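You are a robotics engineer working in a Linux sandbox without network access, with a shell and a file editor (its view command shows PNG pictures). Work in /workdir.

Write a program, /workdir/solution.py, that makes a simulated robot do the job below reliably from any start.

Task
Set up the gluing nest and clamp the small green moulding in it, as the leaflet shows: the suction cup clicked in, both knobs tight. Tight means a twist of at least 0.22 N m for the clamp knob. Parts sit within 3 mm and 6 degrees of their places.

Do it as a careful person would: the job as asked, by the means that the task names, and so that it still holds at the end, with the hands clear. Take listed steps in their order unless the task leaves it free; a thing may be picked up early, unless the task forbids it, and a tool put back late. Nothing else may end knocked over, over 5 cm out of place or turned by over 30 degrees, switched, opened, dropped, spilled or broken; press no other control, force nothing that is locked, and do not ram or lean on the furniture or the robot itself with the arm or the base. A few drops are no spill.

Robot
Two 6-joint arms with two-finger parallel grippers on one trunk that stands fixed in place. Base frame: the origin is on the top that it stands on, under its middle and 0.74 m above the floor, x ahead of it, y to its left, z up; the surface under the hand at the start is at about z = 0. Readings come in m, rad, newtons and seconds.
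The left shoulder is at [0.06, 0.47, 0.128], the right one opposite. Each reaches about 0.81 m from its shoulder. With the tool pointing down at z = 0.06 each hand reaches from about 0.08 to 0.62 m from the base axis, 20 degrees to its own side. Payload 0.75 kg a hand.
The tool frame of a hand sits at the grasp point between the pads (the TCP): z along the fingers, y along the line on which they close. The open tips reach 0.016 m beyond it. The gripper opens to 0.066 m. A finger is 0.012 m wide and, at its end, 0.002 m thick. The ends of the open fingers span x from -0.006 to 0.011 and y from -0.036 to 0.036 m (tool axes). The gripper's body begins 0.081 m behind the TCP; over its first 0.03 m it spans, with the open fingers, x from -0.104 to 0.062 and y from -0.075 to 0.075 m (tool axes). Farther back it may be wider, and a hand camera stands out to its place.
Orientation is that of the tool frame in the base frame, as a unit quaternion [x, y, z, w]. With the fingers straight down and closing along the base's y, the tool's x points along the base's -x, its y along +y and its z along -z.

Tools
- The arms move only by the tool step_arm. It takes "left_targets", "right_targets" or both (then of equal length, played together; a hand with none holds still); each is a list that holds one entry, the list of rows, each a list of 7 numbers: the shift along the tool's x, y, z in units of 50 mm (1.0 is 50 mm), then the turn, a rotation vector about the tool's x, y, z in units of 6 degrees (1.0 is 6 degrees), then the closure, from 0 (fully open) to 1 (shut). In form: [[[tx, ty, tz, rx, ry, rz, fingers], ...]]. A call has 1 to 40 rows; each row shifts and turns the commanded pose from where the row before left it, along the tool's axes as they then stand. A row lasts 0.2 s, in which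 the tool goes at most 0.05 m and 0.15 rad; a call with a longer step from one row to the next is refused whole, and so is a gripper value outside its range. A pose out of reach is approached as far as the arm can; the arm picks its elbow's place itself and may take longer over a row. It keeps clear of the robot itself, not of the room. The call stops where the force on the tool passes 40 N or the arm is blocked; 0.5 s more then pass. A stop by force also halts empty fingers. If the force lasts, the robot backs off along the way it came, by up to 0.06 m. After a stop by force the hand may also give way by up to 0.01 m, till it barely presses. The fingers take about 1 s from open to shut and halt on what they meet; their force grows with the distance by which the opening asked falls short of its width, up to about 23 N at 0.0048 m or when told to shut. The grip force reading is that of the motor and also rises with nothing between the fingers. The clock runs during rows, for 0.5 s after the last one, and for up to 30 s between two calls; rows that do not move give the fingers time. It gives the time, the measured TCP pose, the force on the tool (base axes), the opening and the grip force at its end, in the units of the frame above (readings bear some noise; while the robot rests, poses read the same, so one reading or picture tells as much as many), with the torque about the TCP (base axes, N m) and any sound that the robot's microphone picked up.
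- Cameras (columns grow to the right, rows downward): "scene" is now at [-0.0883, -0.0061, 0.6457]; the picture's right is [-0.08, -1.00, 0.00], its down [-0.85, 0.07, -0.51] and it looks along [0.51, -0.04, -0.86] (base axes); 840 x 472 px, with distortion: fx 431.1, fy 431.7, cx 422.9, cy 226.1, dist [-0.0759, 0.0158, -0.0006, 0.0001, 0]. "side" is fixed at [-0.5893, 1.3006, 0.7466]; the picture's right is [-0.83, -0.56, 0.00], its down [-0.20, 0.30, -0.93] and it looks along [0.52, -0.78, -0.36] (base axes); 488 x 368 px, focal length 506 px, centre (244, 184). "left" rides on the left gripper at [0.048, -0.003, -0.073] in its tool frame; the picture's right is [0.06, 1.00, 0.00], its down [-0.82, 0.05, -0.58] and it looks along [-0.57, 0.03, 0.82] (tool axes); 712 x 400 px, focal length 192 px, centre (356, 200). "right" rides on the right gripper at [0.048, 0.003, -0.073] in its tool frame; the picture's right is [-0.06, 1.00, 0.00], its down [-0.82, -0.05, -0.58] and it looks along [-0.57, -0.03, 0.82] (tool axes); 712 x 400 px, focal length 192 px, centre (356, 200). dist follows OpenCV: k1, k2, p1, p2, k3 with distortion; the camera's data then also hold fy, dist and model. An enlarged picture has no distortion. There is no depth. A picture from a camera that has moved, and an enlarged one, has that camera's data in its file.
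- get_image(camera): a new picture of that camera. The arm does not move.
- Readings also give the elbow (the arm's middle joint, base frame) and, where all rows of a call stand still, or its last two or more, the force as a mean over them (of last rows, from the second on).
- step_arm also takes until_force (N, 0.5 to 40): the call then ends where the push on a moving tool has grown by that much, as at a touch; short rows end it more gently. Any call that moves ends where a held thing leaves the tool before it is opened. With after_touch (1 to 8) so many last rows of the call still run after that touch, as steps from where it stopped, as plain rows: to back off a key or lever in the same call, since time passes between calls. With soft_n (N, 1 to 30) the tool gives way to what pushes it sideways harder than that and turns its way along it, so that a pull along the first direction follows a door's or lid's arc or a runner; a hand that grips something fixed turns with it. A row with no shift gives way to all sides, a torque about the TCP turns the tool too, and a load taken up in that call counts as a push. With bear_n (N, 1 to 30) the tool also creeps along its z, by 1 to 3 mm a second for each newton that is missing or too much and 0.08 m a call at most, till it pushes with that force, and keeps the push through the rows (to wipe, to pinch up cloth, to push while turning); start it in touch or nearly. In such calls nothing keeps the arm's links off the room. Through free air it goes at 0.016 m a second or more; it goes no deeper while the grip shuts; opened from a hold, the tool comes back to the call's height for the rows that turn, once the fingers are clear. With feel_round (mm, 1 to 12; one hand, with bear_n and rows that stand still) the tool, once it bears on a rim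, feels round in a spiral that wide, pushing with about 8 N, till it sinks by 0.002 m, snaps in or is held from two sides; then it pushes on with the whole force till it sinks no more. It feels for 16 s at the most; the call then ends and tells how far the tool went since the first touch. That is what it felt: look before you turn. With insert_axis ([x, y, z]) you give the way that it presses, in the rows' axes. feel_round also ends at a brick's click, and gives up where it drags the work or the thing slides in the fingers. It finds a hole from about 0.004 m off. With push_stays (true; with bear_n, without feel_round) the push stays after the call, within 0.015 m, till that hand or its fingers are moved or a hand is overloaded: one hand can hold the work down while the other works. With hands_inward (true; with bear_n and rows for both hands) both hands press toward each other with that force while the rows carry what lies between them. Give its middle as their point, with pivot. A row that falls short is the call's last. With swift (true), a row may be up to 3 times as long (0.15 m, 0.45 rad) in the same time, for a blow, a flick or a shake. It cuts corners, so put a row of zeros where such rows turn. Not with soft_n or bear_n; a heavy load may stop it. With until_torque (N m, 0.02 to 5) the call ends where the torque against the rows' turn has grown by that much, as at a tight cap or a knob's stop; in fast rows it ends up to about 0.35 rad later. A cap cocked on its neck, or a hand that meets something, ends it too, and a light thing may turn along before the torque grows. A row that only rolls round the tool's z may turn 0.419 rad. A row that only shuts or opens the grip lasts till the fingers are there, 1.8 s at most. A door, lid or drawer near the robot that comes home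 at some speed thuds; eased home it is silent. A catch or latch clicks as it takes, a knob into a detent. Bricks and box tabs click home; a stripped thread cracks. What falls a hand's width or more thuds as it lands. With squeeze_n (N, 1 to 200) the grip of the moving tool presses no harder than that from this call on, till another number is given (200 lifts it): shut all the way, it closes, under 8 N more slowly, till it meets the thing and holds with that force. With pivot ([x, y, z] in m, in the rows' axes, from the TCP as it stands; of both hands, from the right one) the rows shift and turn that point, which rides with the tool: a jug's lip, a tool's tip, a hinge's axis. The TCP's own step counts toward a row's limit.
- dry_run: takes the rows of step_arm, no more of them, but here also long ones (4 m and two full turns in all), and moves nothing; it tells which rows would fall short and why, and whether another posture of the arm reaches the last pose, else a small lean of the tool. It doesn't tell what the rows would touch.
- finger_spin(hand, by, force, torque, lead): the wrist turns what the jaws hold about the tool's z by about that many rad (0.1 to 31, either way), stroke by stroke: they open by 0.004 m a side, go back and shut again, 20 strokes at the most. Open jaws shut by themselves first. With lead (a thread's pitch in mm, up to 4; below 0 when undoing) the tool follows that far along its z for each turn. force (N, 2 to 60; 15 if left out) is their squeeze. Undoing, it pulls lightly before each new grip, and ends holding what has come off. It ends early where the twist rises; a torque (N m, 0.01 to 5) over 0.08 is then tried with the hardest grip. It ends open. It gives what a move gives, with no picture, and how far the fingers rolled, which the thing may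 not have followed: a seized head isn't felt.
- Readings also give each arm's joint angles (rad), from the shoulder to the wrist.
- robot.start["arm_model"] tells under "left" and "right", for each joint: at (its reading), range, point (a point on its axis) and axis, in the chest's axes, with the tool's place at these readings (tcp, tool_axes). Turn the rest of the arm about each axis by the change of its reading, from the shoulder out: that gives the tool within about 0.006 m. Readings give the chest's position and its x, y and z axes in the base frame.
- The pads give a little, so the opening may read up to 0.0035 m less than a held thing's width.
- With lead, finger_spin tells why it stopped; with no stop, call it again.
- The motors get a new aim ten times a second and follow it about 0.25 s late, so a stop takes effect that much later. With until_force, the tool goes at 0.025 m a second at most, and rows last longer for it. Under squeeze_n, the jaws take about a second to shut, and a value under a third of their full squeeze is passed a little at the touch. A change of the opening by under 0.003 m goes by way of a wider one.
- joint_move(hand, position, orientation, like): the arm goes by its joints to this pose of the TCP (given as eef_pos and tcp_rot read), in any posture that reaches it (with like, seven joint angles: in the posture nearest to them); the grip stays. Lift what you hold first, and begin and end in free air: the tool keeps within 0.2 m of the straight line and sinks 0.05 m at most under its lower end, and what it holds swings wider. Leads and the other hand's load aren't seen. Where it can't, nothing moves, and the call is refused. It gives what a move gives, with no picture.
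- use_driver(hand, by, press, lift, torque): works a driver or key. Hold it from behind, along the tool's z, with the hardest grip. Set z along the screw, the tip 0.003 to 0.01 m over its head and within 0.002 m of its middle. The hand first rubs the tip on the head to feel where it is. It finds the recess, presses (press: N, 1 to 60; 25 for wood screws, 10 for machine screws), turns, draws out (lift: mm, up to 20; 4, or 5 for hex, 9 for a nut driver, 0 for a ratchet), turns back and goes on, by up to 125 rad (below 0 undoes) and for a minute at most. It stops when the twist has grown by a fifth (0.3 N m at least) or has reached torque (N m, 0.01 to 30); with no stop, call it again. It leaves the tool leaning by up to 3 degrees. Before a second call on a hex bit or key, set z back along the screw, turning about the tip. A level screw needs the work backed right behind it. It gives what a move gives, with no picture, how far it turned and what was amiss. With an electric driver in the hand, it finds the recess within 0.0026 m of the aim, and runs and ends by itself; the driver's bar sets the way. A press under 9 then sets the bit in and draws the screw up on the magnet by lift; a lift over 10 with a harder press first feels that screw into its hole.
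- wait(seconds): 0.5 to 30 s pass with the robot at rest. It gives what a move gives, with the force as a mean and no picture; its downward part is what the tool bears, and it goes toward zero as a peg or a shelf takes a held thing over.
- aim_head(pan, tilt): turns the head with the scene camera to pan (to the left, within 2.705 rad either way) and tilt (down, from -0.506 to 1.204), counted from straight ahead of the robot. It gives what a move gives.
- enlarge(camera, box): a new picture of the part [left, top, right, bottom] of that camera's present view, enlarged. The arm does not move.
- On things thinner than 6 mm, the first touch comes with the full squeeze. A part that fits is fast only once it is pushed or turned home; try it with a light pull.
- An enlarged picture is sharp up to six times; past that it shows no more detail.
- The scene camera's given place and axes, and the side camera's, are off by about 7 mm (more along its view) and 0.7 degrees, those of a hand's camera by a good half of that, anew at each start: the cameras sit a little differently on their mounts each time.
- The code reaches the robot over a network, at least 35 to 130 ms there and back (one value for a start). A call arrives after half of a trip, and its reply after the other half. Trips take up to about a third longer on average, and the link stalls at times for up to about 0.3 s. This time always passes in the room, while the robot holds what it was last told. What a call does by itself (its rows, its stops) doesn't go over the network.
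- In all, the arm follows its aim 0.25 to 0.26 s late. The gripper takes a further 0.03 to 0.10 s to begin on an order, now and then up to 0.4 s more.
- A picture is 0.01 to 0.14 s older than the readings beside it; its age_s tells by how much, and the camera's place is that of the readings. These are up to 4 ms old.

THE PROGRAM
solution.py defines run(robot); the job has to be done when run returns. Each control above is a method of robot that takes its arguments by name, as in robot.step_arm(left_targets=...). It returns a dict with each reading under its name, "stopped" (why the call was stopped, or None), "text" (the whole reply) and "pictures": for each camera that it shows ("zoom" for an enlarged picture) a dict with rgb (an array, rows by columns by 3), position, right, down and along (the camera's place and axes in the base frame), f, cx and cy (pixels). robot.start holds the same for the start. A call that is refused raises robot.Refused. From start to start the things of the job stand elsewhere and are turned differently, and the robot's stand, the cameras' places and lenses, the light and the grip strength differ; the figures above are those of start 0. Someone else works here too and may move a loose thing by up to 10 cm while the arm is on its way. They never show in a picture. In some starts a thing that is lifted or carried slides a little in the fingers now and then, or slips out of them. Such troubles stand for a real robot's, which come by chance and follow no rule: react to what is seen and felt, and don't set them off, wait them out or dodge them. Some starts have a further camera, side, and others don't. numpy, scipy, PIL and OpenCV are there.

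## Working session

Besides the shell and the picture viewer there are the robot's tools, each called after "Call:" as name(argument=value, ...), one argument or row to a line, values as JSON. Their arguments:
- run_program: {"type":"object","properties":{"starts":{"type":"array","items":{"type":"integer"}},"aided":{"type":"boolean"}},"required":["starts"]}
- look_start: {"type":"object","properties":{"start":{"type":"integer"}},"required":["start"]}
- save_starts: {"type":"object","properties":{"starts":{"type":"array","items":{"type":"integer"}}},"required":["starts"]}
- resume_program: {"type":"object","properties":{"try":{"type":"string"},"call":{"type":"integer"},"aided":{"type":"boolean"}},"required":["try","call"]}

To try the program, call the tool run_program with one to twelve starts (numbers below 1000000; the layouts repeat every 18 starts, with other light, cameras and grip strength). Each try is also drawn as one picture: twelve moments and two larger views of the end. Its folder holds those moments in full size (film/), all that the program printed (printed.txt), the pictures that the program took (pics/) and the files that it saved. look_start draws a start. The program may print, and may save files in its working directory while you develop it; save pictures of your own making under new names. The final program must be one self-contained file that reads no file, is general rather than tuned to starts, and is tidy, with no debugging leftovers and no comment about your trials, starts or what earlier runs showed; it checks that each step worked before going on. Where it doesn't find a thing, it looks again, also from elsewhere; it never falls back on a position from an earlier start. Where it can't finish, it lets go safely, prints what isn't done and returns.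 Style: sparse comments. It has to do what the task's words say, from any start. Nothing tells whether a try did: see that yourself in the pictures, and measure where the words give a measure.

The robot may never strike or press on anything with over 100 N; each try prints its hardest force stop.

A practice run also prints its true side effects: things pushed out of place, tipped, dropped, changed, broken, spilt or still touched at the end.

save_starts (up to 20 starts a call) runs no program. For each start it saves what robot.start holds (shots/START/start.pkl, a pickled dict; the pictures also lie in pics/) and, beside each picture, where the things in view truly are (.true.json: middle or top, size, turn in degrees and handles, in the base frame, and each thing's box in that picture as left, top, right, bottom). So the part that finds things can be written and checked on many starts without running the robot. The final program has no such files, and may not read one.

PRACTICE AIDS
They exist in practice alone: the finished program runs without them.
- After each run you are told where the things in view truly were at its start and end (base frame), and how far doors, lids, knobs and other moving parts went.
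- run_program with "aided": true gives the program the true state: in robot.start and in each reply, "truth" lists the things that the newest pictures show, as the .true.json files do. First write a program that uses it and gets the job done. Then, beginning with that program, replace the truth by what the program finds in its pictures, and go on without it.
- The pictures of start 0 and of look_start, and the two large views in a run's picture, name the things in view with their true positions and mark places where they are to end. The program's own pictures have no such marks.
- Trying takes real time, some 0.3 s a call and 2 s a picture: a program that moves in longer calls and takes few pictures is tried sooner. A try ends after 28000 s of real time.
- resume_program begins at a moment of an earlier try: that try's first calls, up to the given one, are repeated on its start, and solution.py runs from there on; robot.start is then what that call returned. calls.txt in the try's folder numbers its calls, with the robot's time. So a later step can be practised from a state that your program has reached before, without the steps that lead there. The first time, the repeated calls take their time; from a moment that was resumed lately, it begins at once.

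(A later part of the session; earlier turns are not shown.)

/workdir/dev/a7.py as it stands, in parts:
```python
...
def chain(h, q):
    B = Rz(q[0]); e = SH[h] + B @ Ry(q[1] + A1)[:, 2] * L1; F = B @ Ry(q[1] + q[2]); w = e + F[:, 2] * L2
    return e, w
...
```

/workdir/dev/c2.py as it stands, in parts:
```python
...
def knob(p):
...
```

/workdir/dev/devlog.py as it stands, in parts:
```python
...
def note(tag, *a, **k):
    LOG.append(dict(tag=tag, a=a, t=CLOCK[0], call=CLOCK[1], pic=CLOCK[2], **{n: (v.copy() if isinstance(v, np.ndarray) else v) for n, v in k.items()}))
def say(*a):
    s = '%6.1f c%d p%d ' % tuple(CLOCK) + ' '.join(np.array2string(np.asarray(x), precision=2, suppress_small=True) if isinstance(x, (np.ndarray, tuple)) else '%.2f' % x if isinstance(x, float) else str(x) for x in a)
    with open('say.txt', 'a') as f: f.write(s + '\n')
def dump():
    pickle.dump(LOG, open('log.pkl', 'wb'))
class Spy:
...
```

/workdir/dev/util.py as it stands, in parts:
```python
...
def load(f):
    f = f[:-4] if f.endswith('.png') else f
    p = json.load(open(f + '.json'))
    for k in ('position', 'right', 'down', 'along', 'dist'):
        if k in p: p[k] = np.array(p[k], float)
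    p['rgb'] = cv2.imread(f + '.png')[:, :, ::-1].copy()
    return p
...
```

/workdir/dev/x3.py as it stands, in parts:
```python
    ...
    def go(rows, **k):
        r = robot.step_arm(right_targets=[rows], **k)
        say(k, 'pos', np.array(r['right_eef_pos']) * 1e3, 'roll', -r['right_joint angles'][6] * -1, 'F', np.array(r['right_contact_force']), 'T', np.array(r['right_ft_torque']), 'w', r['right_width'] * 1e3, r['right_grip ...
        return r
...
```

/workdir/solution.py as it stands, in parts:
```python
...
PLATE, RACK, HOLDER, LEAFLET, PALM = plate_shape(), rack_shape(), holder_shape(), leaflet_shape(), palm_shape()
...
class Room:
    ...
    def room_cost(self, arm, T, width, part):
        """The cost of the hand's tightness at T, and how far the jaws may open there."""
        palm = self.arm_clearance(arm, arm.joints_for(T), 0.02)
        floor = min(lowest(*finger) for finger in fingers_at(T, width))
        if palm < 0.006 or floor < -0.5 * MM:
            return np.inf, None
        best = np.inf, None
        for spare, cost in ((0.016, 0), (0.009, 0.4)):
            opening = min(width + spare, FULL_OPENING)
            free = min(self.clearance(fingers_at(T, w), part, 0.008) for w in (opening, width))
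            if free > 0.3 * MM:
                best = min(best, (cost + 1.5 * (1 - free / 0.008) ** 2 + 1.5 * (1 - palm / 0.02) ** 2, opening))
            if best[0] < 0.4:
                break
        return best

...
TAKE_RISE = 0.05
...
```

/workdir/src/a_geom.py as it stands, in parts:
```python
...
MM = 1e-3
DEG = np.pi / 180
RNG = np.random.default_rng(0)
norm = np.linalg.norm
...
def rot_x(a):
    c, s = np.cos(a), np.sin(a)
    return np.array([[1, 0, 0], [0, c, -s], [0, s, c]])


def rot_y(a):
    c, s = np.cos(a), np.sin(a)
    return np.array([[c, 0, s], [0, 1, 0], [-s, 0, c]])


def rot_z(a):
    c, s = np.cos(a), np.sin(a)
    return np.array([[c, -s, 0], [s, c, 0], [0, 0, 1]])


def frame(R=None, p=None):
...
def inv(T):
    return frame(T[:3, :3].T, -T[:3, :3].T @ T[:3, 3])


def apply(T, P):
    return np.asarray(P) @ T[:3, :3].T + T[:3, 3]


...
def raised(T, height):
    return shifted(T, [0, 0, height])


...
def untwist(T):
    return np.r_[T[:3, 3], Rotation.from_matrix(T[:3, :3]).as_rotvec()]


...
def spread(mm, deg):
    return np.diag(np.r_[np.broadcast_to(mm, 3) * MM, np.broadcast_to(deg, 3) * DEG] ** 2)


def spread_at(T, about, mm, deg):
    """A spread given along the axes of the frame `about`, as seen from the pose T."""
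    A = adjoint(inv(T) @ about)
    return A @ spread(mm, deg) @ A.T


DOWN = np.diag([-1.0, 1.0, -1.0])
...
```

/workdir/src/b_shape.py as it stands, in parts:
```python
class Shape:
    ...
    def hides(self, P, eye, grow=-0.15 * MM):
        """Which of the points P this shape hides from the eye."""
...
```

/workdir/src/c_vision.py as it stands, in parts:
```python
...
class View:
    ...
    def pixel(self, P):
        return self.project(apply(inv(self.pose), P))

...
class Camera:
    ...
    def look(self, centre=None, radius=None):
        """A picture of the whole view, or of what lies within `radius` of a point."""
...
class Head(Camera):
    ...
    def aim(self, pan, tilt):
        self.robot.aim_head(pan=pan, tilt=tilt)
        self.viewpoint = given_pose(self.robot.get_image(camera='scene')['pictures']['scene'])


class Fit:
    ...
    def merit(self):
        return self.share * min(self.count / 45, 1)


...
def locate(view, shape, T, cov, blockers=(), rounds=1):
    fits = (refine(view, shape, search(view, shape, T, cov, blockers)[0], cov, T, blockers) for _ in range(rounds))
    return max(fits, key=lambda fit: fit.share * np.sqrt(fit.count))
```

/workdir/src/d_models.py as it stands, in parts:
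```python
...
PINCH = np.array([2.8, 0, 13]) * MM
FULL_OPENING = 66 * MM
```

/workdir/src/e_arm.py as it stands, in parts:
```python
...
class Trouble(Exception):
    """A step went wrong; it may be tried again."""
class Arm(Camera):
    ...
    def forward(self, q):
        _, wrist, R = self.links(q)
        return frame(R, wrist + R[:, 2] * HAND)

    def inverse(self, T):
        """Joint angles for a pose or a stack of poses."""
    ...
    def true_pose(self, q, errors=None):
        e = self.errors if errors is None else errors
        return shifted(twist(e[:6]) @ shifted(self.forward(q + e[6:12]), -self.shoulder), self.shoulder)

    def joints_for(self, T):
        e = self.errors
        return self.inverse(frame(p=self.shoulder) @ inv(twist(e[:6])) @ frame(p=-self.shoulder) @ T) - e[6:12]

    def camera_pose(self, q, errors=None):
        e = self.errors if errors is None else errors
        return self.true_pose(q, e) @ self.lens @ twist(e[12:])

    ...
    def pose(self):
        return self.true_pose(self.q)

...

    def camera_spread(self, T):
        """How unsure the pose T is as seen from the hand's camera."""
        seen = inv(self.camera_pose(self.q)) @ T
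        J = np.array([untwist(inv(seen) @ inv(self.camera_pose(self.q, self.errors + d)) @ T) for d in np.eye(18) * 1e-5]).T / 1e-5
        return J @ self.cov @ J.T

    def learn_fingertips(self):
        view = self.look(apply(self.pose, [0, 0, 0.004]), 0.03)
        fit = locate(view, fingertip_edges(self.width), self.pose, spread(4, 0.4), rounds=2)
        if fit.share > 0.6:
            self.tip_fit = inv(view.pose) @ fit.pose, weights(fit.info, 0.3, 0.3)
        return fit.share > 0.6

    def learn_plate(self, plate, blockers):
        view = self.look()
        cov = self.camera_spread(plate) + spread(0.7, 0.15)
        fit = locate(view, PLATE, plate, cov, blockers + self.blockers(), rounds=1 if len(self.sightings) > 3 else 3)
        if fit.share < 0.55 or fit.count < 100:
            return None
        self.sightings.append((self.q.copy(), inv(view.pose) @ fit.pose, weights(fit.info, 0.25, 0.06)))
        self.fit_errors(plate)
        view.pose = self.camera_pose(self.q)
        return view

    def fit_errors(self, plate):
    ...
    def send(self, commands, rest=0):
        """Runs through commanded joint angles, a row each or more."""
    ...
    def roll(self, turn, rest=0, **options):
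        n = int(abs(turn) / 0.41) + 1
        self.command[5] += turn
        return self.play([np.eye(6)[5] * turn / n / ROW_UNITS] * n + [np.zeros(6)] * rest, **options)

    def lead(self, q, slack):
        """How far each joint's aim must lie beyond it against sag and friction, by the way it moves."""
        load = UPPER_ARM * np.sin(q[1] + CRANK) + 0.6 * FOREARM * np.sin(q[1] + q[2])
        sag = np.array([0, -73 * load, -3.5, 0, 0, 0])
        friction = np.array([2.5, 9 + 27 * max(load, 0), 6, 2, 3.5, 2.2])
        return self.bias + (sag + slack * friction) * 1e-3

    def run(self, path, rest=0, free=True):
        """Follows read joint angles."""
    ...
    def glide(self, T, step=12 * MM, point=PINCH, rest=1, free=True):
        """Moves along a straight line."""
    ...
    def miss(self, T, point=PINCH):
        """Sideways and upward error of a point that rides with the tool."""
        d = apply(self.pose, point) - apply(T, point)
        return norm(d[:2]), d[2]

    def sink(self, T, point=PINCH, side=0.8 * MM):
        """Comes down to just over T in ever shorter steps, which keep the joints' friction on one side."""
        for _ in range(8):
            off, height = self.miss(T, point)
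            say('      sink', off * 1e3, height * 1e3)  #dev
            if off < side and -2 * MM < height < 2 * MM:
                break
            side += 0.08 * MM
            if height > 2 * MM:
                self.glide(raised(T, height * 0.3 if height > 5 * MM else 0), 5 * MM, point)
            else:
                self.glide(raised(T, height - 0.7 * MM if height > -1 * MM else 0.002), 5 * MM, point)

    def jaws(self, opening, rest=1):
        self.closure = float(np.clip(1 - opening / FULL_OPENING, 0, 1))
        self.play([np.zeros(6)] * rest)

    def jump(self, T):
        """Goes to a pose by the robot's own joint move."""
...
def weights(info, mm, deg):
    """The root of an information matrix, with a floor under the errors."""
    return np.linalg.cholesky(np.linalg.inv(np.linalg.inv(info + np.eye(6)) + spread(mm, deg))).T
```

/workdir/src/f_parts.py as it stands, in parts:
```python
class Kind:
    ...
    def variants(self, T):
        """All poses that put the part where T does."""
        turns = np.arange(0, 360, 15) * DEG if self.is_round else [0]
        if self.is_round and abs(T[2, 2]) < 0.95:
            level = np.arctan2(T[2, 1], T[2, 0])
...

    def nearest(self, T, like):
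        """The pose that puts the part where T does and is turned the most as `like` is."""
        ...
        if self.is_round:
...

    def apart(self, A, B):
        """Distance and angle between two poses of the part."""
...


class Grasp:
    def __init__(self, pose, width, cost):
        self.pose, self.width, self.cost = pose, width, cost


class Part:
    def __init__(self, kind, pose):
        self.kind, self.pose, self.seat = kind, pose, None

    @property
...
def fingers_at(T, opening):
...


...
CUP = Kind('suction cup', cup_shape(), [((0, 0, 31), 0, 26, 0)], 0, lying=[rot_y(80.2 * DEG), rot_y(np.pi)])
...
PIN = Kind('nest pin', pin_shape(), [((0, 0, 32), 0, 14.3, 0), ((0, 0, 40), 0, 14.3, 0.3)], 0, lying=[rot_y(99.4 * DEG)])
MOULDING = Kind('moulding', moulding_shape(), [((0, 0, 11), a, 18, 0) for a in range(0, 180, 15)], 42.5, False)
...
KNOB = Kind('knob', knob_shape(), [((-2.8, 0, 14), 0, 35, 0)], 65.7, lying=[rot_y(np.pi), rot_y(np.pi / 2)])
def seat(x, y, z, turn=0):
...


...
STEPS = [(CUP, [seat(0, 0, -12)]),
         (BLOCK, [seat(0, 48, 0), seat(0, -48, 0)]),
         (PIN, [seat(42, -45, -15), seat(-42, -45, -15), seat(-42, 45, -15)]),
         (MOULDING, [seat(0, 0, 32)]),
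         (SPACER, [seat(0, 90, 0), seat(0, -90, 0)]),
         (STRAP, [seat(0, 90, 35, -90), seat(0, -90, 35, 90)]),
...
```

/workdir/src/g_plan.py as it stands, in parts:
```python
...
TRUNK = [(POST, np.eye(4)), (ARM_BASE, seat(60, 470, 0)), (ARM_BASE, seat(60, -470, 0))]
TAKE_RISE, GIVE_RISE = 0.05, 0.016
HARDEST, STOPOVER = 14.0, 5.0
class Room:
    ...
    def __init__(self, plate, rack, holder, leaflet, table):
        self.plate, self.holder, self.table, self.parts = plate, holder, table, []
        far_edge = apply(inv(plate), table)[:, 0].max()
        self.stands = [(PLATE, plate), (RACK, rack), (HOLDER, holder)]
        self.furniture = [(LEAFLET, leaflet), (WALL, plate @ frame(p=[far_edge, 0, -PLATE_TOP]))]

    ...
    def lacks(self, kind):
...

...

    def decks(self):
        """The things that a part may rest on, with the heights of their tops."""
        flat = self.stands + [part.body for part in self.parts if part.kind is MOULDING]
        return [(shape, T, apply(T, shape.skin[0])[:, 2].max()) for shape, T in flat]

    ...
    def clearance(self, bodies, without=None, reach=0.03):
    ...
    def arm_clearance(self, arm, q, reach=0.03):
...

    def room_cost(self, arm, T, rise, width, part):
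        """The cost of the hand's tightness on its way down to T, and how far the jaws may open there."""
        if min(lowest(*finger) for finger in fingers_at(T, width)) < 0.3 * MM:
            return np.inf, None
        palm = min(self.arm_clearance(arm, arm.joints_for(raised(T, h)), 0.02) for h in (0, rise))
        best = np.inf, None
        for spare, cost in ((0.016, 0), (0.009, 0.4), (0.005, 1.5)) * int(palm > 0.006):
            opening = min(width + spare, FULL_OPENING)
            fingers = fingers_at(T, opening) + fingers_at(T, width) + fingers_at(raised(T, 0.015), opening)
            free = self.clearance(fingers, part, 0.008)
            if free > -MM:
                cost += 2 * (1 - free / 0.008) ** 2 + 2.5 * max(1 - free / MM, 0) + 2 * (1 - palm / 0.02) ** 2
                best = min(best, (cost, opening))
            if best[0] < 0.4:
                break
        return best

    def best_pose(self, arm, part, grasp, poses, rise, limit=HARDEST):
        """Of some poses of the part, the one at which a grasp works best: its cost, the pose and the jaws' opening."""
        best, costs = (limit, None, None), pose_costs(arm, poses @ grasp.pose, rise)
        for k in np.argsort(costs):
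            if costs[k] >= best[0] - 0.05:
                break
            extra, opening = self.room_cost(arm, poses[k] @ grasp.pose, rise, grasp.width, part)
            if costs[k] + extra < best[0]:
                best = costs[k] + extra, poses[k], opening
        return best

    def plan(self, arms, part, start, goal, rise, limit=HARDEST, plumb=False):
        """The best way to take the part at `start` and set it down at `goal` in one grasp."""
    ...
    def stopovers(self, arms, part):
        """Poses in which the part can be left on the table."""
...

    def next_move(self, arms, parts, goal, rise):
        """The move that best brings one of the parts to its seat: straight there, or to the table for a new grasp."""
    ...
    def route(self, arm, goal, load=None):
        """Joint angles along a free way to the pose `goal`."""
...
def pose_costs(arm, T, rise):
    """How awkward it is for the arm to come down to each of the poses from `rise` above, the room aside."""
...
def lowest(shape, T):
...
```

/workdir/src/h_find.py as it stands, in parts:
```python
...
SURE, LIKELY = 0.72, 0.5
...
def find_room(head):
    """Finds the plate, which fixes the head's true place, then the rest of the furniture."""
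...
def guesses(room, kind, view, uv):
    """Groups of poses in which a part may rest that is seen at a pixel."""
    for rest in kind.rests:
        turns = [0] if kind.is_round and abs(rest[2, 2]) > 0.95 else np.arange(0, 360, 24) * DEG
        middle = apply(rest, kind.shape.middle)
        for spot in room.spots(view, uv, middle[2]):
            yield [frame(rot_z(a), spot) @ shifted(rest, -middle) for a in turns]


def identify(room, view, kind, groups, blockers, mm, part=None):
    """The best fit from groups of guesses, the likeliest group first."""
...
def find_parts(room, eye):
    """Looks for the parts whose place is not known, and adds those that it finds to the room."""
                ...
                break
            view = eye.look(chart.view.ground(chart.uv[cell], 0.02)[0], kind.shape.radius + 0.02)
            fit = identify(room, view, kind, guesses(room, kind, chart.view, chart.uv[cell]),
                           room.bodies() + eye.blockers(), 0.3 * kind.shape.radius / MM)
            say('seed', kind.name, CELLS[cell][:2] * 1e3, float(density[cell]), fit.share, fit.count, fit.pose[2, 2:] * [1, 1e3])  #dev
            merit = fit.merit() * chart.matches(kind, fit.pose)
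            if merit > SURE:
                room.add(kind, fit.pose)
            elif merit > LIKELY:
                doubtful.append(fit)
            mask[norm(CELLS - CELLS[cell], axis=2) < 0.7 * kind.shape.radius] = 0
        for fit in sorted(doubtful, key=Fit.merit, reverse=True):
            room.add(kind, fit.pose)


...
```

```bash
cd /workdir && cat > src/i_job.py <<'E'


KNOB_TWIST, KNOB_SWING, KNOB_PITCH = 0.38, 2.7, 1.25 * MM


def park_pose(arm):
    return frame(DOWN, [0.25, 0.5 * arm.side, 0.25])


class Job:
    def __init__(self, robot):
        self.robot, self.head, self.room = robot, Head(robot), None
        self.arms = [Arm(robot, 'left'), Arm(robot, 'right')]
        self.busy = self.load = None

    # Getting to know the room and the arms

    def survey(self):
        for arm in self.arms:
            arm.jump(park_pose(arm))
        for pan, tilt in ((0, 1.05), (0.08, 0.97), (-0.08, 1.12), (0, 1.02)):
            self.head.aim(pan, tilt)
            try:
                self.room = find_room(self.head)
                break
            except Trouble as trouble:
                say('TROUBLE', trouble)  #dev
        else:
            raise Trouble('the nest and its stands were not found')
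        find_parts(self.room, self.head)
        for arm in self.arms:
            self.calibrate(arm)
        self.hunt([kind for kind, _ in STEPS])

    def calibrate(self, arm):
        """Looks at the plate from where the hand's true place is the least sure."""
        room, poses = self.room, []
        arm.learn_fingertips()
        for _ in range(600):
            p = apply(room.plate, [RNG.uniform(-0.12, 0.04), arm.side * RNG.uniform(-0.08, 0.18), RNG.uniform(0.11, 0.15)])
            to = room.plate[:3, 3] - p
            turn, tilt, lean = RNG.uniform(-1, 1, 3) * [1.2, 0.5, 0.2]
            T = frame(rot_z(np.arctan2(to[1], to[0]) + turn) @ DOWN @ rot_y(tilt) @ rot_x(lean), p)
            x, y, z = apply(inv(arm.camera_pose(arm.joints_for(T))), room.plate[:3, 3])
            if len(poses) < 25 and abs(x) < 0.9 * z and abs(y) < 0.55 * z and self.is_roomy(arm, T):
                poses.append(T)
        while len(arm.sightings) < 4 or arm.tip_fit is None:
            if not poses:
                raise Trouble('the %s hand\'s camera did not find the plate' % arm.name)
            poses.sort(key=arm.doubt)
            self.travel(arm, poses.pop())
            if arm.tip_fit is None:
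                arm.learn_fingertips()
            before = arm.pose  #dev
            ok = (  #dev
            arm.learn_plate(room.plate, room.blockers())
            )  #dev
            say('cal', arm.name, ok is not None, 'moved', (arm.pose[:3, 3] - before[:3, 3]) * 1e3)  #dev

    def is_roomy(self, arm, T):
        return pose_costs(arm, T, 0) < 4 and self.room.arm_clearance(arm, arm.joints_for(T)) > 0.025

    def lookout(self, spot):
        """An arm and a pose from which its camera sees a spot."""
        options = []
        for arm, turn, back in itertools.product(self.arms, np.arange(0, 360, 20) * DEG, (0.04, 0.1, 0.16, 0.22)):
            T = frame(rot_z(turn) @ DOWN, np.r_[spot[:2], 0.13] - rot_z(turn)[:, 0] * back)
            options.append((pose_costs(arm, T, 0) + 6 * back + RNG.uniform(0, 0.8) + 0.3 * (arm is not self.busy), arm, T))
        for cost, arm, T in sorted(options, key=lambda option: option[0]):
            eye = arm.camera_pose(arm.joints_for(T))[:3, 3]
            hidden = any(shape.hides(apply(inv(P), [spot]), apply(inv(P), eye))[0] for shape, P in self.room.furniture + TRUNK)
            if not hidden and self.is_roomy(arm, T):
                return arm, T
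        return None, None

    def hunt(self, kinds, near=None):
        """Looks for lacking parts: from where the hand is, with the head, then all over the table."""
        room = self.room
        leaflet, side = room.furniture[0][1], np.array([1, -1, 1]) if kinds[0] not in (CUP, PIN, MOULDING) else np.ones(3)
        flanks = apply(leaflet, [(0.1, 0.25, 0.02), (0.1, -0.25, 0.02)])
        middles = apply(room.plate, [(0.16, 0.3, 0), (0.13, 0, 0), (0.16, -0.3, 0), (-0.05, 0.25, 0), (-0.05, -0.25, 0), (-0.1, 0, 0)])
        spots = [*flanks, *middles]
        if near is not None:
            spots = [near, *sorted(spots, key=lambda spot: norm(spot - near))]
        for k, spot in enumerate(spots):
            if k == 1 and near is not None and any(map(room.lacks, kinds)):
                self.park()
                find_parts(room, self.head)
            if not any(map(room.lacks, kinds)):
                return
            say('HUNT', [kind.name for kind in kinds if room.lacks(kind)], spot * 1e3)  #dev
            arm, T = self.lookout(spot)
            if arm and self.attempt(self.travel, arm, T):
                find_parts(room, arm)

    # Moving about

    def attempt(self, step, *arguments):
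        try:
            step(*arguments)
            return True
        except (Trouble, self.robot.Refused) as trouble:
            say('TROUBLE', step.__name__, trouble)  #dev
            self.trouble = trouble
            return False

    def travel(self, arm, T):
        if self.busy is not arm:
            self.park()
        self.busy = arm
        if arm.adrift:
            arm.jump(raised(arm.pose, 0.008))
        arm.run(self.room.route(arm, T, self.load), rest=2)

    def park(self):
        if self.busy:
            self.travel(self.busy, park_pose(self.busy))
            self.busy = None

    def rise(self, arm, least):
        """Lifts the hand straight up till it and its load are clear."""
        start, (part, held) = arm.pose, self.load or (None, None)
        bodies = [(part.kind.shape, start @ held)] if part else fingers_at(start, arm.width)
        for height in np.arange(least, 0.1, 0.01):
            if self.room.arm_clearance(arm, arm.joints_for(raised(start, height + 0.01))) < 4 * MM:
                break
            if self.room.clearance([(shape, raised(T, height)) for shape, T in bodies], part) > 6 * MM:
                break
        arm.glide(raised(start, 0.012), 4 * MM, rest=0)
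        arm.glide(raised(start, height), rest=2)

    # Taking and giving

    def lose(self, part, why):
        self.room.parts.remove(part)
        self.load, self.last_seen = None, part.centre
        raise Trouble('the %s %s' % (part.kind.name, why))

    def sight(self, arm, part):
        """Where the hand's camera finds a part that was seen before."""
        room, kind = self.room, part.kind
        view = arm.look(part.centre, kind.shape.radius + 0.015)
        blockers = room.stands + room.blockers(part) + arm.blockers()
        groups = itertools.chain([[part.pose] * 2], guesses(room, kind, view, view.pixel(part.centre)))
        fit = identify(room, view, kind, groups, blockers, 4, part)
        say('  sight', kind.name, fit.share, fit.count, np.array(kind.apart(fit.pose, part.pose)) * [1e3, 57.3], 'z', fit.pose[2, 3] * 1e3, fit.pose[2, 2])  #dev
        note('fit', 'sight', kind.name, cam=view.pose, prior=part.pose, fit=fit.pose)  #dev
        if fit.merit() < LIKELY:
            room.phantoms.append(part)
            self.lose(part, 'is not where it was')
        return fit.pose

    def take(self, plan):
        room, arm, part, grasp = self.room, plan.arm, plan.part, plan.grasp
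        arm.closure = 1 - plan.opening / FULL_OPENING
        self.travel(arm, raised(plan.start @ grasp.pose, TAKE_RISE))
        part.pose = part.kind.nearest(self.sight(arm, part), plan.start)
        shift, turn = part.kind.apart(part.pose, plan.start)
        opening = room.room_cost(arm, part.pose @ grasp.pose + frame(0, [0, 0, MM]) * [[0], [0], [1], [0]], TAKE_RISE, grasp.width, part)[1]
        if shift > 0.012 or turn > 15 * DEG or opening is None:
            raise Trouble('the %s lies otherwise than planned' % part.kind.name)
        arm.closure = 1 - opening / FULL_OPENING
        T = part.pose @ grasp.pose
        arm.glide(raised(T, 0.03))
        arm.sink(T, side=MM)
        say('  at', np.array(arm.miss(T)) * 1e3)  #dev
        arm.jaws(0, 5)
        say('  width', arm.width * 1e3, 'of', grasp.width * 1e3, np.array(arm.miss(T)) * 1e3)  #dev
        held = inv(arm.pose) @ part.pose
        held[1, 3] -= apply(held, apply(grasp.pose, PINCH))[1]
        self.load, self.grip = (part, held), grasp.width
        self.rise(arm, 0.04)
        self.examine(arm)

    def examine(self, arm):
        """Checks that the load is still held, and measures how."""
        part, held = self.load
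        kind, T, pinch = part.kind, arm.pose @ held, arm.pose @ frame(p=PINCH)
        part.pose = T
        if arm.width < 0.008:
            self.lose(part, 'is not in the hand')
        view = arm.look(apply(T, kind.centre), kind.shape.radius + 0.012)
        for mm, deg in (([2, 0.7, 2], [1.5, 5, 3]), ([5, 1, 5], [3, 14, 6]), ([8, 2, 8], [8, 30, 15])):
            cov = spread_at(T, pinch, mm, deg) + spread(0, [0, 0, 11 * (kind is KNOB)])
            fit = locate(view, kind.shape, T, cov, arm.blockers() + self.room.stands[:1], rounds=2)
            P = frame(p=PINCH); new = inv(arm.pose) @ kind.nearest(fit.pose, T)  #dev
            say('  in hand', fit.share, fit.count, untwist(inv(P) @ new @ inv(held) @ P) * [1e3, 1e3, 1e3, 57, 57, 57], 'w', arm.width * 1e3)  #dev
            note('fit', 'inhand', kind.name, cam=view.pose, prior=T, fit=fit.pose)  #dev
            if fit.share > 0.65 and fit.count > 20:
                part.pose = kind.nearest(fit.pose, T)
                self.load = part, inv(arm.pose) @ part.pose
                return
        raise Trouble('the %s sits badly in the hand' % kind.name)

    def bring(self, arm, goal, rise):
        """Carries the load to over a goal. Returns the goal, turned as suits the grasp, and the opening for letting go."""
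        part, held = self.load
        grasp = Grasp(inv(held), self.grip, 0)
        _, goal, opening = self.room.best_pose(arm, part, grasp, raised_all(part.kind.variants(goal), MM), rise + GIVE_RISE, 2 * HARDEST)
        if goal is None:
            raise Trouble('the %s cannot be set down as it is held' % part.kind.name)
        goal = raised(goal, -MM)
        self.travel(arm, raised(goal @ grasp.pose, rise + GIVE_RISE))
        return goal, opening

    def let_go(self, arm, opening):
        arm.jaws(opening, 4)
        self.load = None
        self.rise(arm, 0.045)

    def set_down(self, arm, goal):
        goal, opening = self.bring(arm, goal, 0)
        self.attempt(self.examine, arm)
        if self.load is None:
            raise self.trouble
        part, held = self.load
        T, tip = part.kind.nearest(goal, part.pose) @ inv(held), apply(held, part.kind.centre)
        arm.sink(raised(T, 3 * MM), tip, 2 * MM)
        arm.glide(raised(T, -MM), 2 * MM, tip, free=False)
        part.pose = goal
        self.let_go(arm, opening)

    def put_aside(self, arm):
        """Leaves the load on the table, in the pose nearest to how it is held."""
        part, held = self.load
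        self.rise(arm, 0.015)
        grasp = Grasp(inv(held), self.grip, 0)
        costs = [(self.room.best_pose(arm, part, grasp, raised_all(part.kind.variants(T), MM), GIVE_RISE, 2 * HARDEST)[0], T)
                 for T in self.room.stopovers(self.arms, part)]
        self.set_down(arm, min(costs, key=lambda option: option[0] - 3 * option[1][2, 2])[1])

    def insert(self, arm, goal, entry):
        """Lowers the load onto its seat, which it first meets `entry` above. Returns the opening for letting go."""
        room, (part, _) = self.room, self.load
        kind = part.kind
        for _ in range(4):
            goal, opening = self.bring(arm, goal, entry)
            before = arm.pose  #dev
            ok = (  #dev
            arm.learn_plate(room.plate, room.blockers(part) + [(kind.shape, arm.pose @ self.load[1])])
            )  #dev
            say('  plate', ok is not None, (arm.pose[:3, 3] - before[:3, 3]) * 1e3)  #dev
            self.examine(arm)
            goal, held = kind.nearest(goal, part.pose), self.load[1]
            T, tip = goal @ inv(held), held[:3, 3]
            arm.sink(raised(T, entry + 3.5 * MM), tip)
            stages = [entry - 5 * MM] if kind is KNOB else [entry - 8 * MM] + [4 * MM] * int(entry > 0.016) + [-MM]
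            for height in stages:
                arm.glide(raised(T, height), (4 if entry - height > 0.016 and height > 0 else 2) * MM, tip, free=False)
                say('  want', height * 1e3, 'is', (apply(arm.pose, tip) - apply(T, tip)) * 1e3, 'ang', untwist(arm.pose @ inv(T))[3:] / DEG, 'F', arm.push)  #dev
                if arm.miss(T, tip)[1] > height + 4.5 * MM:
                    break
            else:
                self.examine(arm)
                shift, turn = kind.apart(part.pose, raised(goal, max(height, 0)))
                say('  placed', shift * 1e3, turn / DEG)  #dev
                if shift < (4.5 if kind in (KNOB, CUP) else 3) * MM and turn < 6 * DEG:
                    return opening
            say('  BLOCKED')  #dev
            arm.glide(raised(T, entry + GIVE_RISE), 5 * MM, tip, rest=2)
            self.examine(arm)
        raise Trouble('the %s does not go onto its seat' % kind.name)

    def click_in(self, arm):
        """Presses down ever harder till the cup snaps."""
        for _ in range(7):
            if 'snap' in arm.sounds or arm.push > 24:
                break
            arm.send([arm.inverse(raised(arm.forward(arm.command), -3 * MM))], 2)
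            say('  press', arm.push, arm.sounds)  #dev
        arm.send([arm.q + arm.lead(arm.q, arm.slack)], 2)
        return 'snap' in arm.sounds

    def press_cup(self, arm, cup):
        arm.jaws(0, 4)
        T = frame(arm.pose[:3, :3], apply(cup.pose, [0, 0, CUP.height]) - arm.pose[:3, :3] @ PINCH)
        arm.sink(raised(T, 8 * MM))
        arm.glide(T, 2 * MM, free=False)
        clicked = self.click_in(arm)
        self.rise(arm, 0.045)
        return clicked

    def screw_down(self, arm, goal):
        """Turns the held knob stroke by stroke till it bears, then tightens it."""
        part, held = self.load
        centred = frame(DOWN, apply(goal, [0, 0, held[2, 3]]))
        centred[2, 3] = (goal @ inv(KNOB.grasps[0].pose))[2, 3]
        raise NotImplementedError
E
```

```text
(no output)
```

```bash
cd /workdir && cat > src/i_job.py <<'E'


KNOB_TWIST, KNOB_SWING, KNOB_PITCH, KNOB_RUN = 0.37, 2.7, 1.25 * MM, 8 * MM


def park_pose(arm):
    return frame(DOWN, [0.25, 0.5 * arm.side, 0.25])


class Job:
    def __init__(self, robot):
        self.robot, self.head, self.room = robot, Head(robot), None
        self.arms = [Arm(robot, 'left'), Arm(robot, 'right')]
        self.busy = self.load = self.grip = self.last_seen = self.trouble = None

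    def attempt(self, step, *arguments):
        try:
            step(*arguments)
            return True
        except (Trouble, self.robot.Refused) as trouble:
            say('TROUBLE', step.__name__, trouble)  #dev
            self.trouble = Trouble(str(trouble))
            return False

    # Getting to know the room and the arms

    def survey(self):
        def look_round(pan, tilt):
            self.head.aim(pan, tilt)
            self.room = find_room(self.head)

        for arm in self.arms:
            arm.jump(park_pose(arm))
        if not any(self.attempt(look_round, *aim) for aim in ((0, 1.05), (0.08, 0.97), (-0.08, 1.12), (0, 1.02))):
            raise self.trouble
        find_parts(self.room, self.head)
        for arm in self.arms:
            self.calibrate(arm)
        self.hunt([kind for kind, _ in STEPS])

    def is_roomy(self, arm, T):
        return pose_costs(arm, T, 0) < 4 and self.room.arm_clearance(arm, arm.joints_for(T)) > 0.025

    def calibrate(self, arm):
        """Looks at the plate from where the hand's true place is the least sure."""
        plate, poses = self.room.plate, []
        for _ in range(600):
            p = apply(plate, [RNG.uniform(-0.12, 0.04), arm.side * RNG.uniform(-0.08, 0.18), RNG.uniform(0.11, 0.15)])
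            to = plate[:3, 3] - p
            turn, tilt, lean = RNG.uniform(-1, 1, 3) * [1.2, 0.5, 0.2]
            T = frame(rot_z(np.arctan2(to[1], to[0]) + turn) @ DOWN @ rot_y(tilt) @ rot_x(lean), p)
            x, y, z = apply(inv(arm.camera_pose(arm.joints_for(T))), plate[:3, 3])
            if len(poses) < 25 and abs(x) < 0.9 * z and abs(y) < 0.55 * z and self.is_roomy(arm, T):
                poses.append(T)
        while not (arm.tip_fit or arm.learn_fingertips()) or len(arm.sightings) < 4:
            if not poses:
                raise Trouble('the %s hand\'s camera could not be calibrated' % arm.name)
            poses.sort(key=arm.doubt)
            if self.attempt(self.travel, arm, poses.pop()):
                arm.learn_plate(plate, self.room.blockers())

    def lookout(self, spot):
        """Brings a hand's camera to where it sees a spot, and looks for parts from there."""
        options = []
        for arm, turn, back in itertools.product(self.arms, np.arange(0, 360, 20) * DEG, (0.04, 0.1, 0.16, 0.22)):
            T = frame(rot_z(turn) @ DOWN, np.r_[spot[:2], 0.13] - rot_z(turn)[:, 0] * back)
            options.append((pose_costs(arm, T, 0) + 6 * back + RNG.uniform(0, 0.8) + 0.3 * (arm is not self.busy), arm, T))
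        for _, arm, T in sorted(options, key=lambda option: option[0]):
            eye = arm.camera_pose(arm.joints_for(T))[:3, 3]
            hidden = any(shape.hides(apply(inv(P), [spot]), apply(inv(P), eye))[0] for shape, P in self.room.furniture + TRUNK)
            if not hidden and self.is_roomy(arm, T):
                self.travel(arm, T)
                return find_parts(self.room, arm)

    def hunt(self, kinds):
        """Looks for lacking parts: where one was last seen, with the head, then all over the table."""
        room, near = self.room, self.last_seen
        spots = [*apply(room.furniture[0][1], [(0.1, 0.26, 0.02), (0.1, -0.26, 0.02)]),
                 *apply(room.plate, [(x, y, 0) for x in (0.15, -0.06) for y in (0.28, 0, -0.28)])]
        if near is not None:
            spots = [near * [1, 1, 0] + [0, 0, 0.03], None, *sorted(spots, key=lambda spot: norm(spot - near))]
        for spot in spots:
            if not any(map(room.lacks, kinds)):
                break
            say('HUNT', [kind.name for kind in kinds if room.lacks(kind)], spot)  #dev
            if spot is not None:
                self.attempt(self.lookout, spot)
            elif self.attempt(self.park):
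                find_parts(room, self.head)

    # Moving about

    def travel(self, arm, T):
        if self.busy is not arm:
            self.park()
        self.busy = arm
        if arm.adrift:
            arm.jump(raised(arm.pose, 0.008))
        arm.run(self.room.route(arm, T, self.load), rest=2)

    def park(self):
        if self.busy:
            self.travel(self.busy, park_pose(self.busy))
            self.busy = None

    def hand_clearance(self, arm, height):
        """The room round the fingers and their load, were they so much higher."""
        T, (part, held) = raised(arm.pose, height), self.load or (None, None)
        bodies = fingers_at(T, arm.width) + ([(part.kind.shape, T @ held)] if part else [])
        return min(self.room.clearance(bodies, part), *(lowest(*body) for body in bodies))

    def rise(self, arm, height):
        """Lifts the hand by so much, and farther till it and its load are clear."""
        start = arm.pose
        while height < 0.09 and self.hand_clearance(arm, height) < 8 * MM:
            if self.room.arm_clearance(arm, arm.joints_for(raised(start, height + 0.01))) < 4 * MM:
                break
            height += 0.01
        if height > 0.015:
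            arm.glide(raised(start, 0.012), 4 * MM, rest=0)
        if height > 0:
            arm.glide(raised(start, height), rest=2)

    # Taking

    def lose(self, part, why):
        self.room.parts.remove(part)
        self.load, self.last_seen = None, part.centre
        raise Trouble('the %s %s' % (part.kind.name, why))

    def sight(self, arm, part):
        """Finds a part anew with the hand's camera."""
        room, kind = self.room, part.kind
        view = arm.look(part.centre, kind.shape.radius + 0.015)
        groups = itertools.chain([[part.pose] * 2], guesses(room, kind, view, view.pixel(part.centre)))
        fit = identify(room, view, kind, groups, room.stands + room.blockers(part) + arm.blockers(), 4, part)
        say('  sight', kind.name, fit.share, fit.count, np.array(kind.apart(fit.pose, part.pose)) * [1e3, 57.3], 'z', fit.pose[2, 3] * 1e3, fit.pose[2, 2])  #dev
        note('fit', 'sight', kind.name, cam=view.pose, prior=part.pose, fit=fit.pose)  #dev
        if fit.merit() < LIKELY:
            room.phantoms.append(part)
            self.lose(part, 'is not where it was')
        part.pose = kind.nearest(fit.pose, part.pose)

    def reach(self, plan):
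        """Comes down on a part and shuts the jaws."""
        room, arm, part, grasp = self.room, plan.arm, plan.part, plan.grasp
        arm.closure = 1 - plan.opening / FULL_OPENING
        self.travel(arm, raised(plan.start @ grasp.pose, TAKE_RISE))
        part.pose = plan.start
        self.sight(arm, part)
        T, (shift, turn) = part.pose @ grasp.pose, part.kind.apart(part.pose, plan.start)
        opening = room.room_cost(arm, T, TAKE_RISE, grasp.width, part)[1]
        if shift > 0.012 or turn > 15 * DEG or opening is None:
            raise Trouble('the %s lies otherwise than planned' % part.kind.name)
        arm.closure = 1 - opening / FULL_OPENING
        arm.glide(raised(T, 0.03))
        arm.sink(T, side=MM)
        arm.jaws(0, 5)
        say('  width', arm.width * 1e3, 'of', grasp.width * 1e3, 'miss', np.array(arm.miss(T)) * 1e3)  #dev

    def take(self, plan):
        arm, part = plan.arm, plan.part
        self.reach(plan)
        held = inv(arm.pose) @ part.pose
        held[1, 3] -= apply(held @ plan.grasp.pose, PINCH)[1]
        self.load, self.grip = (part, held), plan.grasp.width
        self.rise(arm, 0.04)
        self.examine(arm)

    def examine(self, arm):
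        """Checks that the load is still held, and measures how."""
        part, held = self.load
        kind, pinch = part.kind, arm.pose @ frame(p=PINCH)
        T = part.pose = arm.pose @ held
        if arm.width < 0.004:
            self.lose(part, 'is not in the hand')
        view = arm.look(part.centre, kind.shape.radius + 0.012)
        for mm, deg in (([2, 0.7, 2], [1.5, 5, 3]), ([5, 1, 5], [3, 14, 6]), ([8, 2, 8], [8, 30, 15])):
            cov = spread_at(T, pinch, mm, deg) + spread(0, [0, 0, 11 * (kind is KNOB)])
            fit = locate(view, kind.shape, T, cov, arm.blockers() + self.room.stands[:1], rounds=2)
            say('  in hand', fit.share, fit.count, untwist(inv(pinch) @ kind.nearest(fit.pose, T) @ inv(T) @ pinch) * [1e3, 1e3, 1e3, 57, 57, 57], 'w', arm.width * 1e3)  #dev
            note('fit', 'inhand', kind.name, cam=view.pose, prior=T, fit=fit.pose)  #dev
            if fit.share > 0.62 and fit.count > 18:
                part.pose = kind.nearest(fit.pose, T)
                self.load = part, inv(arm.pose) @ part.pose
                return
        raise Trouble('the %s sits badly in the hand' % kind.name)

    # Setting down

    def best_turn(self, arm, goal, rise):
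        part, held = self.load
        return self.room.best_pose(arm, part, Grasp(inv(held), self.grip, 0), part.kind.variants(goal), rise, 2 * HARDEST)

    def bring(self, arm, goal, entry):
        """Carries the load to over a goal. Returns the opening for letting go there."""
        _, goal, opening = self.best_turn(arm, goal, entry + GIVE_RISE)
        if goal is None:
            raise Trouble('the %s cannot be set down as it is held' % self.load[0].kind.name)
        self.travel(arm, raised(goal @ inv(self.load[1]), entry + GIVE_RISE))
        return opening

    def let_go(self, arm, opening):
        arm.jaws(opening, 4)
        self.load = None
        self.rise(arm, 0.045)

    def set_down(self, arm, goal):
        opening = self.bring(arm, goal, 0)
        self.examine(arm)
        part, held = self.load
        part.pose = part.kind.nearest(goal, part.pose)
        T, point = part.pose @ inv(held), apply(held, part.kind.centre)
        arm.sink(raised(T, 3 * MM), point, 2 * MM)
        arm.glide(raised(T, -MM), 2 * MM, point, free=False)
        self.let_go(arm, opening)

    def put_aside(self, arm):
        self.rise(arm, 0)
        stopovers = self.room.stopovers(self.arms, self.load[0])
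        self.set_down(arm, min(stopovers, key=lambda T: self.best_turn(arm, T, GIVE_RISE)[0]))

    def put_here(self, arm):
        """Lowers the load onto whatever is under it."""
        part = self.load[0]
        depth = next(depth for depth in np.arange(0, 0.6, 0.002) if self.hand_clearance(arm, -depth) < MM)
        self.attempt(arm.glide, raised(arm.pose, -depth), 5 * MM)
        part.pose = arm.pose @ self.load[1]
        self.let_go(arm, arm.width + 0.016)

    def recover(self):
        """Frees the working hand after a trouble."""
        for step in (self.put_aside, self.put_here):
            if self.load:
                self.attempt(step, self.busy)
        if self.busy:
            if 0.004 < self.busy.width and self.busy.closure == 1:
                self.busy.jaws(self.busy.width + 0.01, 4)
            self.attempt(self.rise, self.busy, 0)

    # Fitting

    def insert(self, arm, goal, entry):
        """Lowers the load onto its seat, which it first meets `entry` above. Returns the opening for letting go."""
        room, part = self.room, self.load[0]
        kind = part.kind
        heights = [KNOB_RUN] if kind is KNOB else [entry - 8 * MM] + [4 * MM] * int(entry > 0.016) + [-MM]
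        for _ in range(4):
            opening = self.bring(arm, goal, entry)
            arm.learn_plate(room.plate, room.blockers(part) + [(kind.shape, arm.pose @ self.load[1])])
            self.examine(arm)
            goal, held = kind.nearest(goal, part.pose), self.load[1]
            T, foot = goal @ inv(held), held[:3, 3]
            arm.sink(raised(T, entry + 3.5 * MM), foot)
            for height in heights:
                arm.glide(raised(T, height), (4 if 0 < height < entry - 0.016 else 2) * MM, foot, free=False)
                say('  want', height * 1e3, 'is', (apply(arm.pose, foot) - apply(T, foot)) * 1e3, 'ang', untwist(arm.pose @ inv(T))[3:] / DEG, 'F', arm.push)  #dev
                if arm.miss(T, foot)[1] > height + 4.5 * MM:
                    break
            else:
                self.examine(arm)
                shift, turn = kind.apart(part.pose, raised(goal, max(height, 0)))
                say('  placed', shift * 1e3, turn / DEG)  #dev
                if shift < 3 * MM and turn < 6 * DEG:
                    return opening
            say('  BLOCKED')  #dev
            room.failures.append(T)
            arm.glide(raised(T, entry + GIVE_RISE), 5 * MM, foot, rest=2)
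            self.examine(arm)
        raise Trouble('the %s does not go onto its seat' % kind.name)

    def click_in(self, arm, cup, limit):
        """Presses down ever harder till the cup snaps."""
        for _ in range(12):
            if 'snap' in arm.sounds or arm.push > limit:
                break
            arm.send([arm.inverse(raised(arm.forward(arm.command), -3 * MM))], 2)
            say('  press', arm.push, arm.sounds)  #dev
        arm.send([arm.q + arm.lead(arm.q, arm.slack)], 2)
        cup.fast = 'snap' in arm.sounds

    def press_cup(self, plan):
        arm, cup, R = plan.arm, plan.part, (plan.start @ plan.grasp.pose)[:3, :3]
        T = frame(R, apply(cup.pose, [0, 0, CUP.height]) - R @ PINCH)
        arm.closure, arm.sounds = 1.0, ''
        self.travel(arm, raised(T, 0.03))
        arm.sink(raised(T, 8 * MM))
        arm.glide(T, 2 * MM, free=False)
        self.click_in(arm, cup, 28)
        self.let_go(arm, 0.04)

    def knob_height(self, arm, knob, goal):
        view, prior = arm.look(knob.centre, 0.04), raised(goal, 3 * MM)
        fit = locate(view, KNOB.shape, prior, spread([1, 1, 4], [1.5, 1.5, 11]), arm.blockers(), rounds=3)
        say('  knob', fit.share, fit.count, (fit.pose[:3, 3] - goal[:3, 3]) * 1e3, fit.pose[2, 2])  #dev
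        note('fit', 'knob', 'knob', cam=view.pose, prior=prior, fit=fit.pose)  #dev
        if fit.merit() < 0.4:
            self.lose(knob, 'is not seen on its stud')
        return fit.pose[2, 3] - goal[2, 3]

    def regrip(self, arm, knob, roll):
        """Opens, rolls back and comes back over the knob's axis."""
        arm.jaws(0.046)
        arm.roll(roll - arm.q[5])
        T = frame(rot_z(np.arctan2(-arm.pose[1, 0], -arm.pose[0, 0])) @ DOWN, apply(knob.pose, [0, 0, 0.026]))
        off, height = arm.miss(T)
        say('  regrip', off * 1e3, height * 1e3, arm.twist)  #dev
        if off > 1.5 * MM or abs(height) > 2.5 * MM:
            arm.glide(T, 3 * MM)

    def screw_down(self, arm, knob, goal):
        """Turns the gripped knob stroke by stroke till it bears, then tightens it."""
        self.load, height, idle = None, max(knob.pose[2, 3] - goal[2, 3], 0), [0.03]
        for _ in range(18):
            if arm.width < 0.028:
                self.lose(knob, 'is not in the hand')
            start = arm.q[5]
            bears = arm.roll(KNOB_SWING - start, until_torque=0.12)
            say('  stroke', arm.q[5] - start, arm.twist, 'w', arm.width * 1e3, bears)  #dev
            idle += [] if bears else [arm.twist]
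            height = max(height - KNOB_PITCH * (arm.q[5] - start) / (2 * np.pi), 0)
            knob.pose = raised(goal, height)
            self.regrip(arm, knob, -1.0 if bears else -KNOB_SWING)
            if bears:
                height = self.knob_height(arm, knob, goal)
            arm.jaws(0)
            if bears and height < 2 * MM:
                return self.tighten(arm, knob, np.clip(np.median(idle), 0, 0.12) + KNOB_TWIST)
            if bears:
                arm.roll(-1.5, until_torque=0.4)
        raise Trouble('the knob does not run down its stud')

    def tighten(self, arm, knob, twist):
        for _ in range(25):
            if arm.roll(np.clip(twist - arm.twist, 0.05, 0.2), rest=3) or arm.q[5] > KNOB_SWING:
                break
            say('  tighten', arm.q[5], arm.twist, 'of', twist)  #dev
            if arm.twist > twist:
                knob.fast = True
                break

    def advance(self, kind, place):
        """Does the next thing toward filling a seat."""
        room = self.room
        goal, entry = room.plate @ place, kind.entry - place[2, 3]
        self.hunt([kind])
        loose = [part for part in room.parts if part.kind is kind and part.seat is None]
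        if not loose:
            raise Trouble('no %s was found' % kind.name)
        part = next((part for part in loose if kind.sits(part.pose, goal)), None)
        if part and part.fast:
            part.pose, part.seat = kind.nearest(goal, part.pose), place
            return
        strays = [part for part in loose if room.is_on_plate(part)]
        plan = room.next_move(self.arms, [part] if part else strays or loose, goal, entry + GIVE_RISE)
        if plan is None or part and plan.goal is not goal:
            raise Trouble('no grasp was found for the %s' % kind.name)
        say('PLAN', kind.name, plan.arm.name, plan.cost, 'from', plan.part.centre * 1e3, 'direct' if plan.goal is goal else plan.goal[:3, 3] * 1e3, 'tilt', np.degrees(np.arccos(-(plan.start @ plan.grasp.pose)[2, 2].clip(-1, 1))), 'open', plan.opening * 1e3)  #dev
        try:
            (self.fasten if part else self.move)(plan, goal, entry)
        except Trouble:
            room.failures.append(plan.start @ plan.grasp.pose)
            raise

    def move(self, plan, goal, entry):
        arm, part = plan.arm, plan.part
        self.take(plan)
        if plan.goal is not goal:
            return self.set_down(arm, plan.goal)
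        arm.sounds = ''
        opening = self.insert(arm, goal, entry)
        if part.kind is CUP:
            self.click_in(arm, part, 18)
        if part.kind is KNOB:
            self.screw_down(arm, part, goal)
        part.pose = part.kind.nearest(goal, part.pose)
        self.let_go(arm, opening)
        self.sight(arm, part)

    def fasten(self, plan, goal, entry):
        """Makes a cup or a knob fast that already sits on its seat."""
        if plan.part.kind is CUP:
            self.press_cup(plan)
        else:
            self.reach(plan)
            self.screw_down(plan.arm, plan.part, goal)
            self.let_go(plan.arm, 0.05)
        self.sight(plan.arm, plan.part)

    def fill(self, kind, place):
        for _ in range(12):
            if not self.attempt(self.advance, kind, place):
                self.recover()
            if any(part.seat is place for part in self.room.parts):
                return
        raise self.trouble or Trouble('the %s does not stay on its seat' % kind.name)


def run(robot):
    robot = Spy(robot)  #dev
    job = Job(robot)
    left = [(kind, place) for kind, places in STEPS for place in places]
    try:
        job.survey()
        while left:
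            job.fill(*left[0])
            left.pop(0)
    except (Trouble, robot.Refused) as trouble:
        print('Stopped: %s. Not fitted: %s.' % (trouble, ', '.join(kind.name for kind, _ in left)))
    except Exception:  #dev
        say(traceback.format_exc()); print(traceback.format_exc()[-400:])  #dev
    job.attempt(job.park)
    dump()  #dev
E
python3 - <<'E'
def sub(p, a, b):
    s=open(p).read(); assert s.count(a)==1, (p, a, s.count(a)); open(p,'w').write(s.replace(a,b))
g='src/g_plan.py'
sub(g,"""        if min(lowest(*finger) for finger in fingers_at(T, width)) < 0.3 * MM:
            return np.inf, None
""","""        floor = min(lowest(*finger) for finger in fingers_at(T, width))
        if floor < -2.5 * MM:
            return np.inf, None
""")
sub(g,"""            if free > -MM:
                cost += 2 * (1 - free / 0.008) ** 2 + 2.5 * max(1 - free / MM, 0) + 2 * (1 - palm / 0.02) ** 2
                best = min(best, (cost, opening))
""","""            if free > -2.5 * MM:
                cost += 2 * (1 - free / 0.008) ** 2 + 2 * (1 - palm / 0.02) ** 2
                best = min(best, (cost + 2.5 * max(1 - free / MM, 0) + 2.5 * max(0.5 - floor / MM, 0), opening))
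""")
sub(g,"""        best, costs = (limit, None, None), pose_costs(arm, poses @ grasp.pose, rise)
        for k in np.argsort(costs):""","""        hands = poses @ grasp.pose
        best, costs = (limit, None, None), pose_costs(arm, hands, rise)
        for T in self.failures:
            costs += 0.7 * (norm(hands[:, :3, 3] - T[:3, 3], axis=1) < 0.015) * ((hands[:, :3, :3] * T[:3, :3]).sum((1, 2)) > 2.6)
        for k in np.argsort(costs):""")
sub(g,"self.room_cost(arm, poses[k] @ grasp.pose, rise, grasp.width, part)","self.room_cost(arm, hands[k], rise, grasp.width, part)")
sub(g,"""        self.plate, self.holder, self.table, self.parts = plate, holder, table, []
""","""        self.plate, self.holder, self.table = plate, holder, table
        self.parts, self.phantoms, self.failures = [], [], []
""")
sub(g,"""    def decks(self):""","""    def is_on_plate(self, part):
        return (np.abs(apply(inv(self.plate), part.centre)[:2]) < PLATE.high[:2]).all()

    def decks(self):""")
f='src/f_parts.py'
sub(f,"""        self.kind, self.pose, self.seat = kind, pose, None
""","""        self.kind, self.pose, self.seat, self.fast = kind, pose, None, kind not in (CUP, KNOB)
""")
sub(f,"""

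class Grasp:""","""
    def sits(self, T, goal):
        shift, turn = self.apart(T, goal)
        return shift < (0.012 if self is KNOB else 0.003) and turn < 6 * DEG


class Grasp:""")
e='src/e_arm.py'
sub(e,e and open(e).read()[open(e).read().index("    def camera_spread"):open(e).read().index("    def learn_fingertips")],"""    def camera_spread(self, T):
        \"\"\"How unsure the pose T is as seen from the hand's camera.\"\"\"
        seen = inv(self.camera_pose(self.q)) @ T
        J = np.array([untwist(inv(seen) @ inv(self.camera_pose(self.q, self.errors + d)) @ T) for d in np.eye(18) * 1e-5]).T / 1e-5
        return J @ self.cov @ J.T

    def doubt(self, T):
        \"\"\"How unsure the hand's true place would be at T.\"\"\"
        q = self.joints_for(T)
        J = np.array([self.true_pose(q, self.errors + d)[:3, 3] - T[:3, 3] for d in np.eye(18) * 1e-4]).T / 1e-4
        return np.trace(J @ self.cov @ J.T)

""")
sub(e,"""        if fit.share < 0.55 or fit.count < 100:
            return None
        self.sightings.append((self.q.copy(), inv(view.pose) @ fit.pose, weights(fit.info, 0.25, 0.06)))
        self.fit_errors(plate)
        view.pose = self.camera_pose(self.q)
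        return view
""","""        before = self.pose  #dev
        if fit.share > 0.55 and fit.count > 100:
            self.sightings.append((self.q.copy(), inv(view.pose) @ fit.pose, weights(fit.info, 0.25, 0.06)))
            self.fit_errors(plate)
        say('  plate', self.name, fit.share, fit.count, 'moved', (self.pose[:3, 3] - before[:3, 3]) * 1e3)  #dev
""")
sub(e,"""        if fit.share > 0.6:
            self.tip_fit""","""        say('  tips', self.name, fit.share, fit.count)  #dev
        if fit.share > 0.6:
            self.tip_fit""")
sub(e,"""            say('      sink', off * 1e3, height * 1e3)  #dev
""","""            note('sink', off=off, height=height)  #dev
""")
h='src/h_find.py'
sub(h,"""    for rest in kind.rests:
        turns =""","""    for T in (room.plate @ place for place in dict(STEPS)[kind]):
        if norm(view.pixel(apply(T, kind.centre)) - uv) < view.f * kind.shape.radius / norm(T[:3, 3] - view.pose[:3, 3]):
            yield [raised(T, height * MM) for height in ((0, 3, 6, 8) if kind is KNOB else (0,))]
    for rest in kind.rests:
        turns =""")
sub(h,"""            elif merit > LIKELY:
""","""            elif merit > LIKELY and not any(old.kind is kind and kind.apart(old.pose, fit.pose)[0] < 0.01 for old in room.phantoms):
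""")
E
cat > dev/mk.sh <<'E'
#!/bin/bash
# mk.sh extra files...: development build
cd /workdir; cat src/[a-y]_*.py dev/devlog.py "$@" > solution.py; python3 -m py_compile solution.py
E
dev/mk.sh; python3 -m pyflakes solution.py 2>&1 | head
```

```text
python3.13: No module named pyflakes
```

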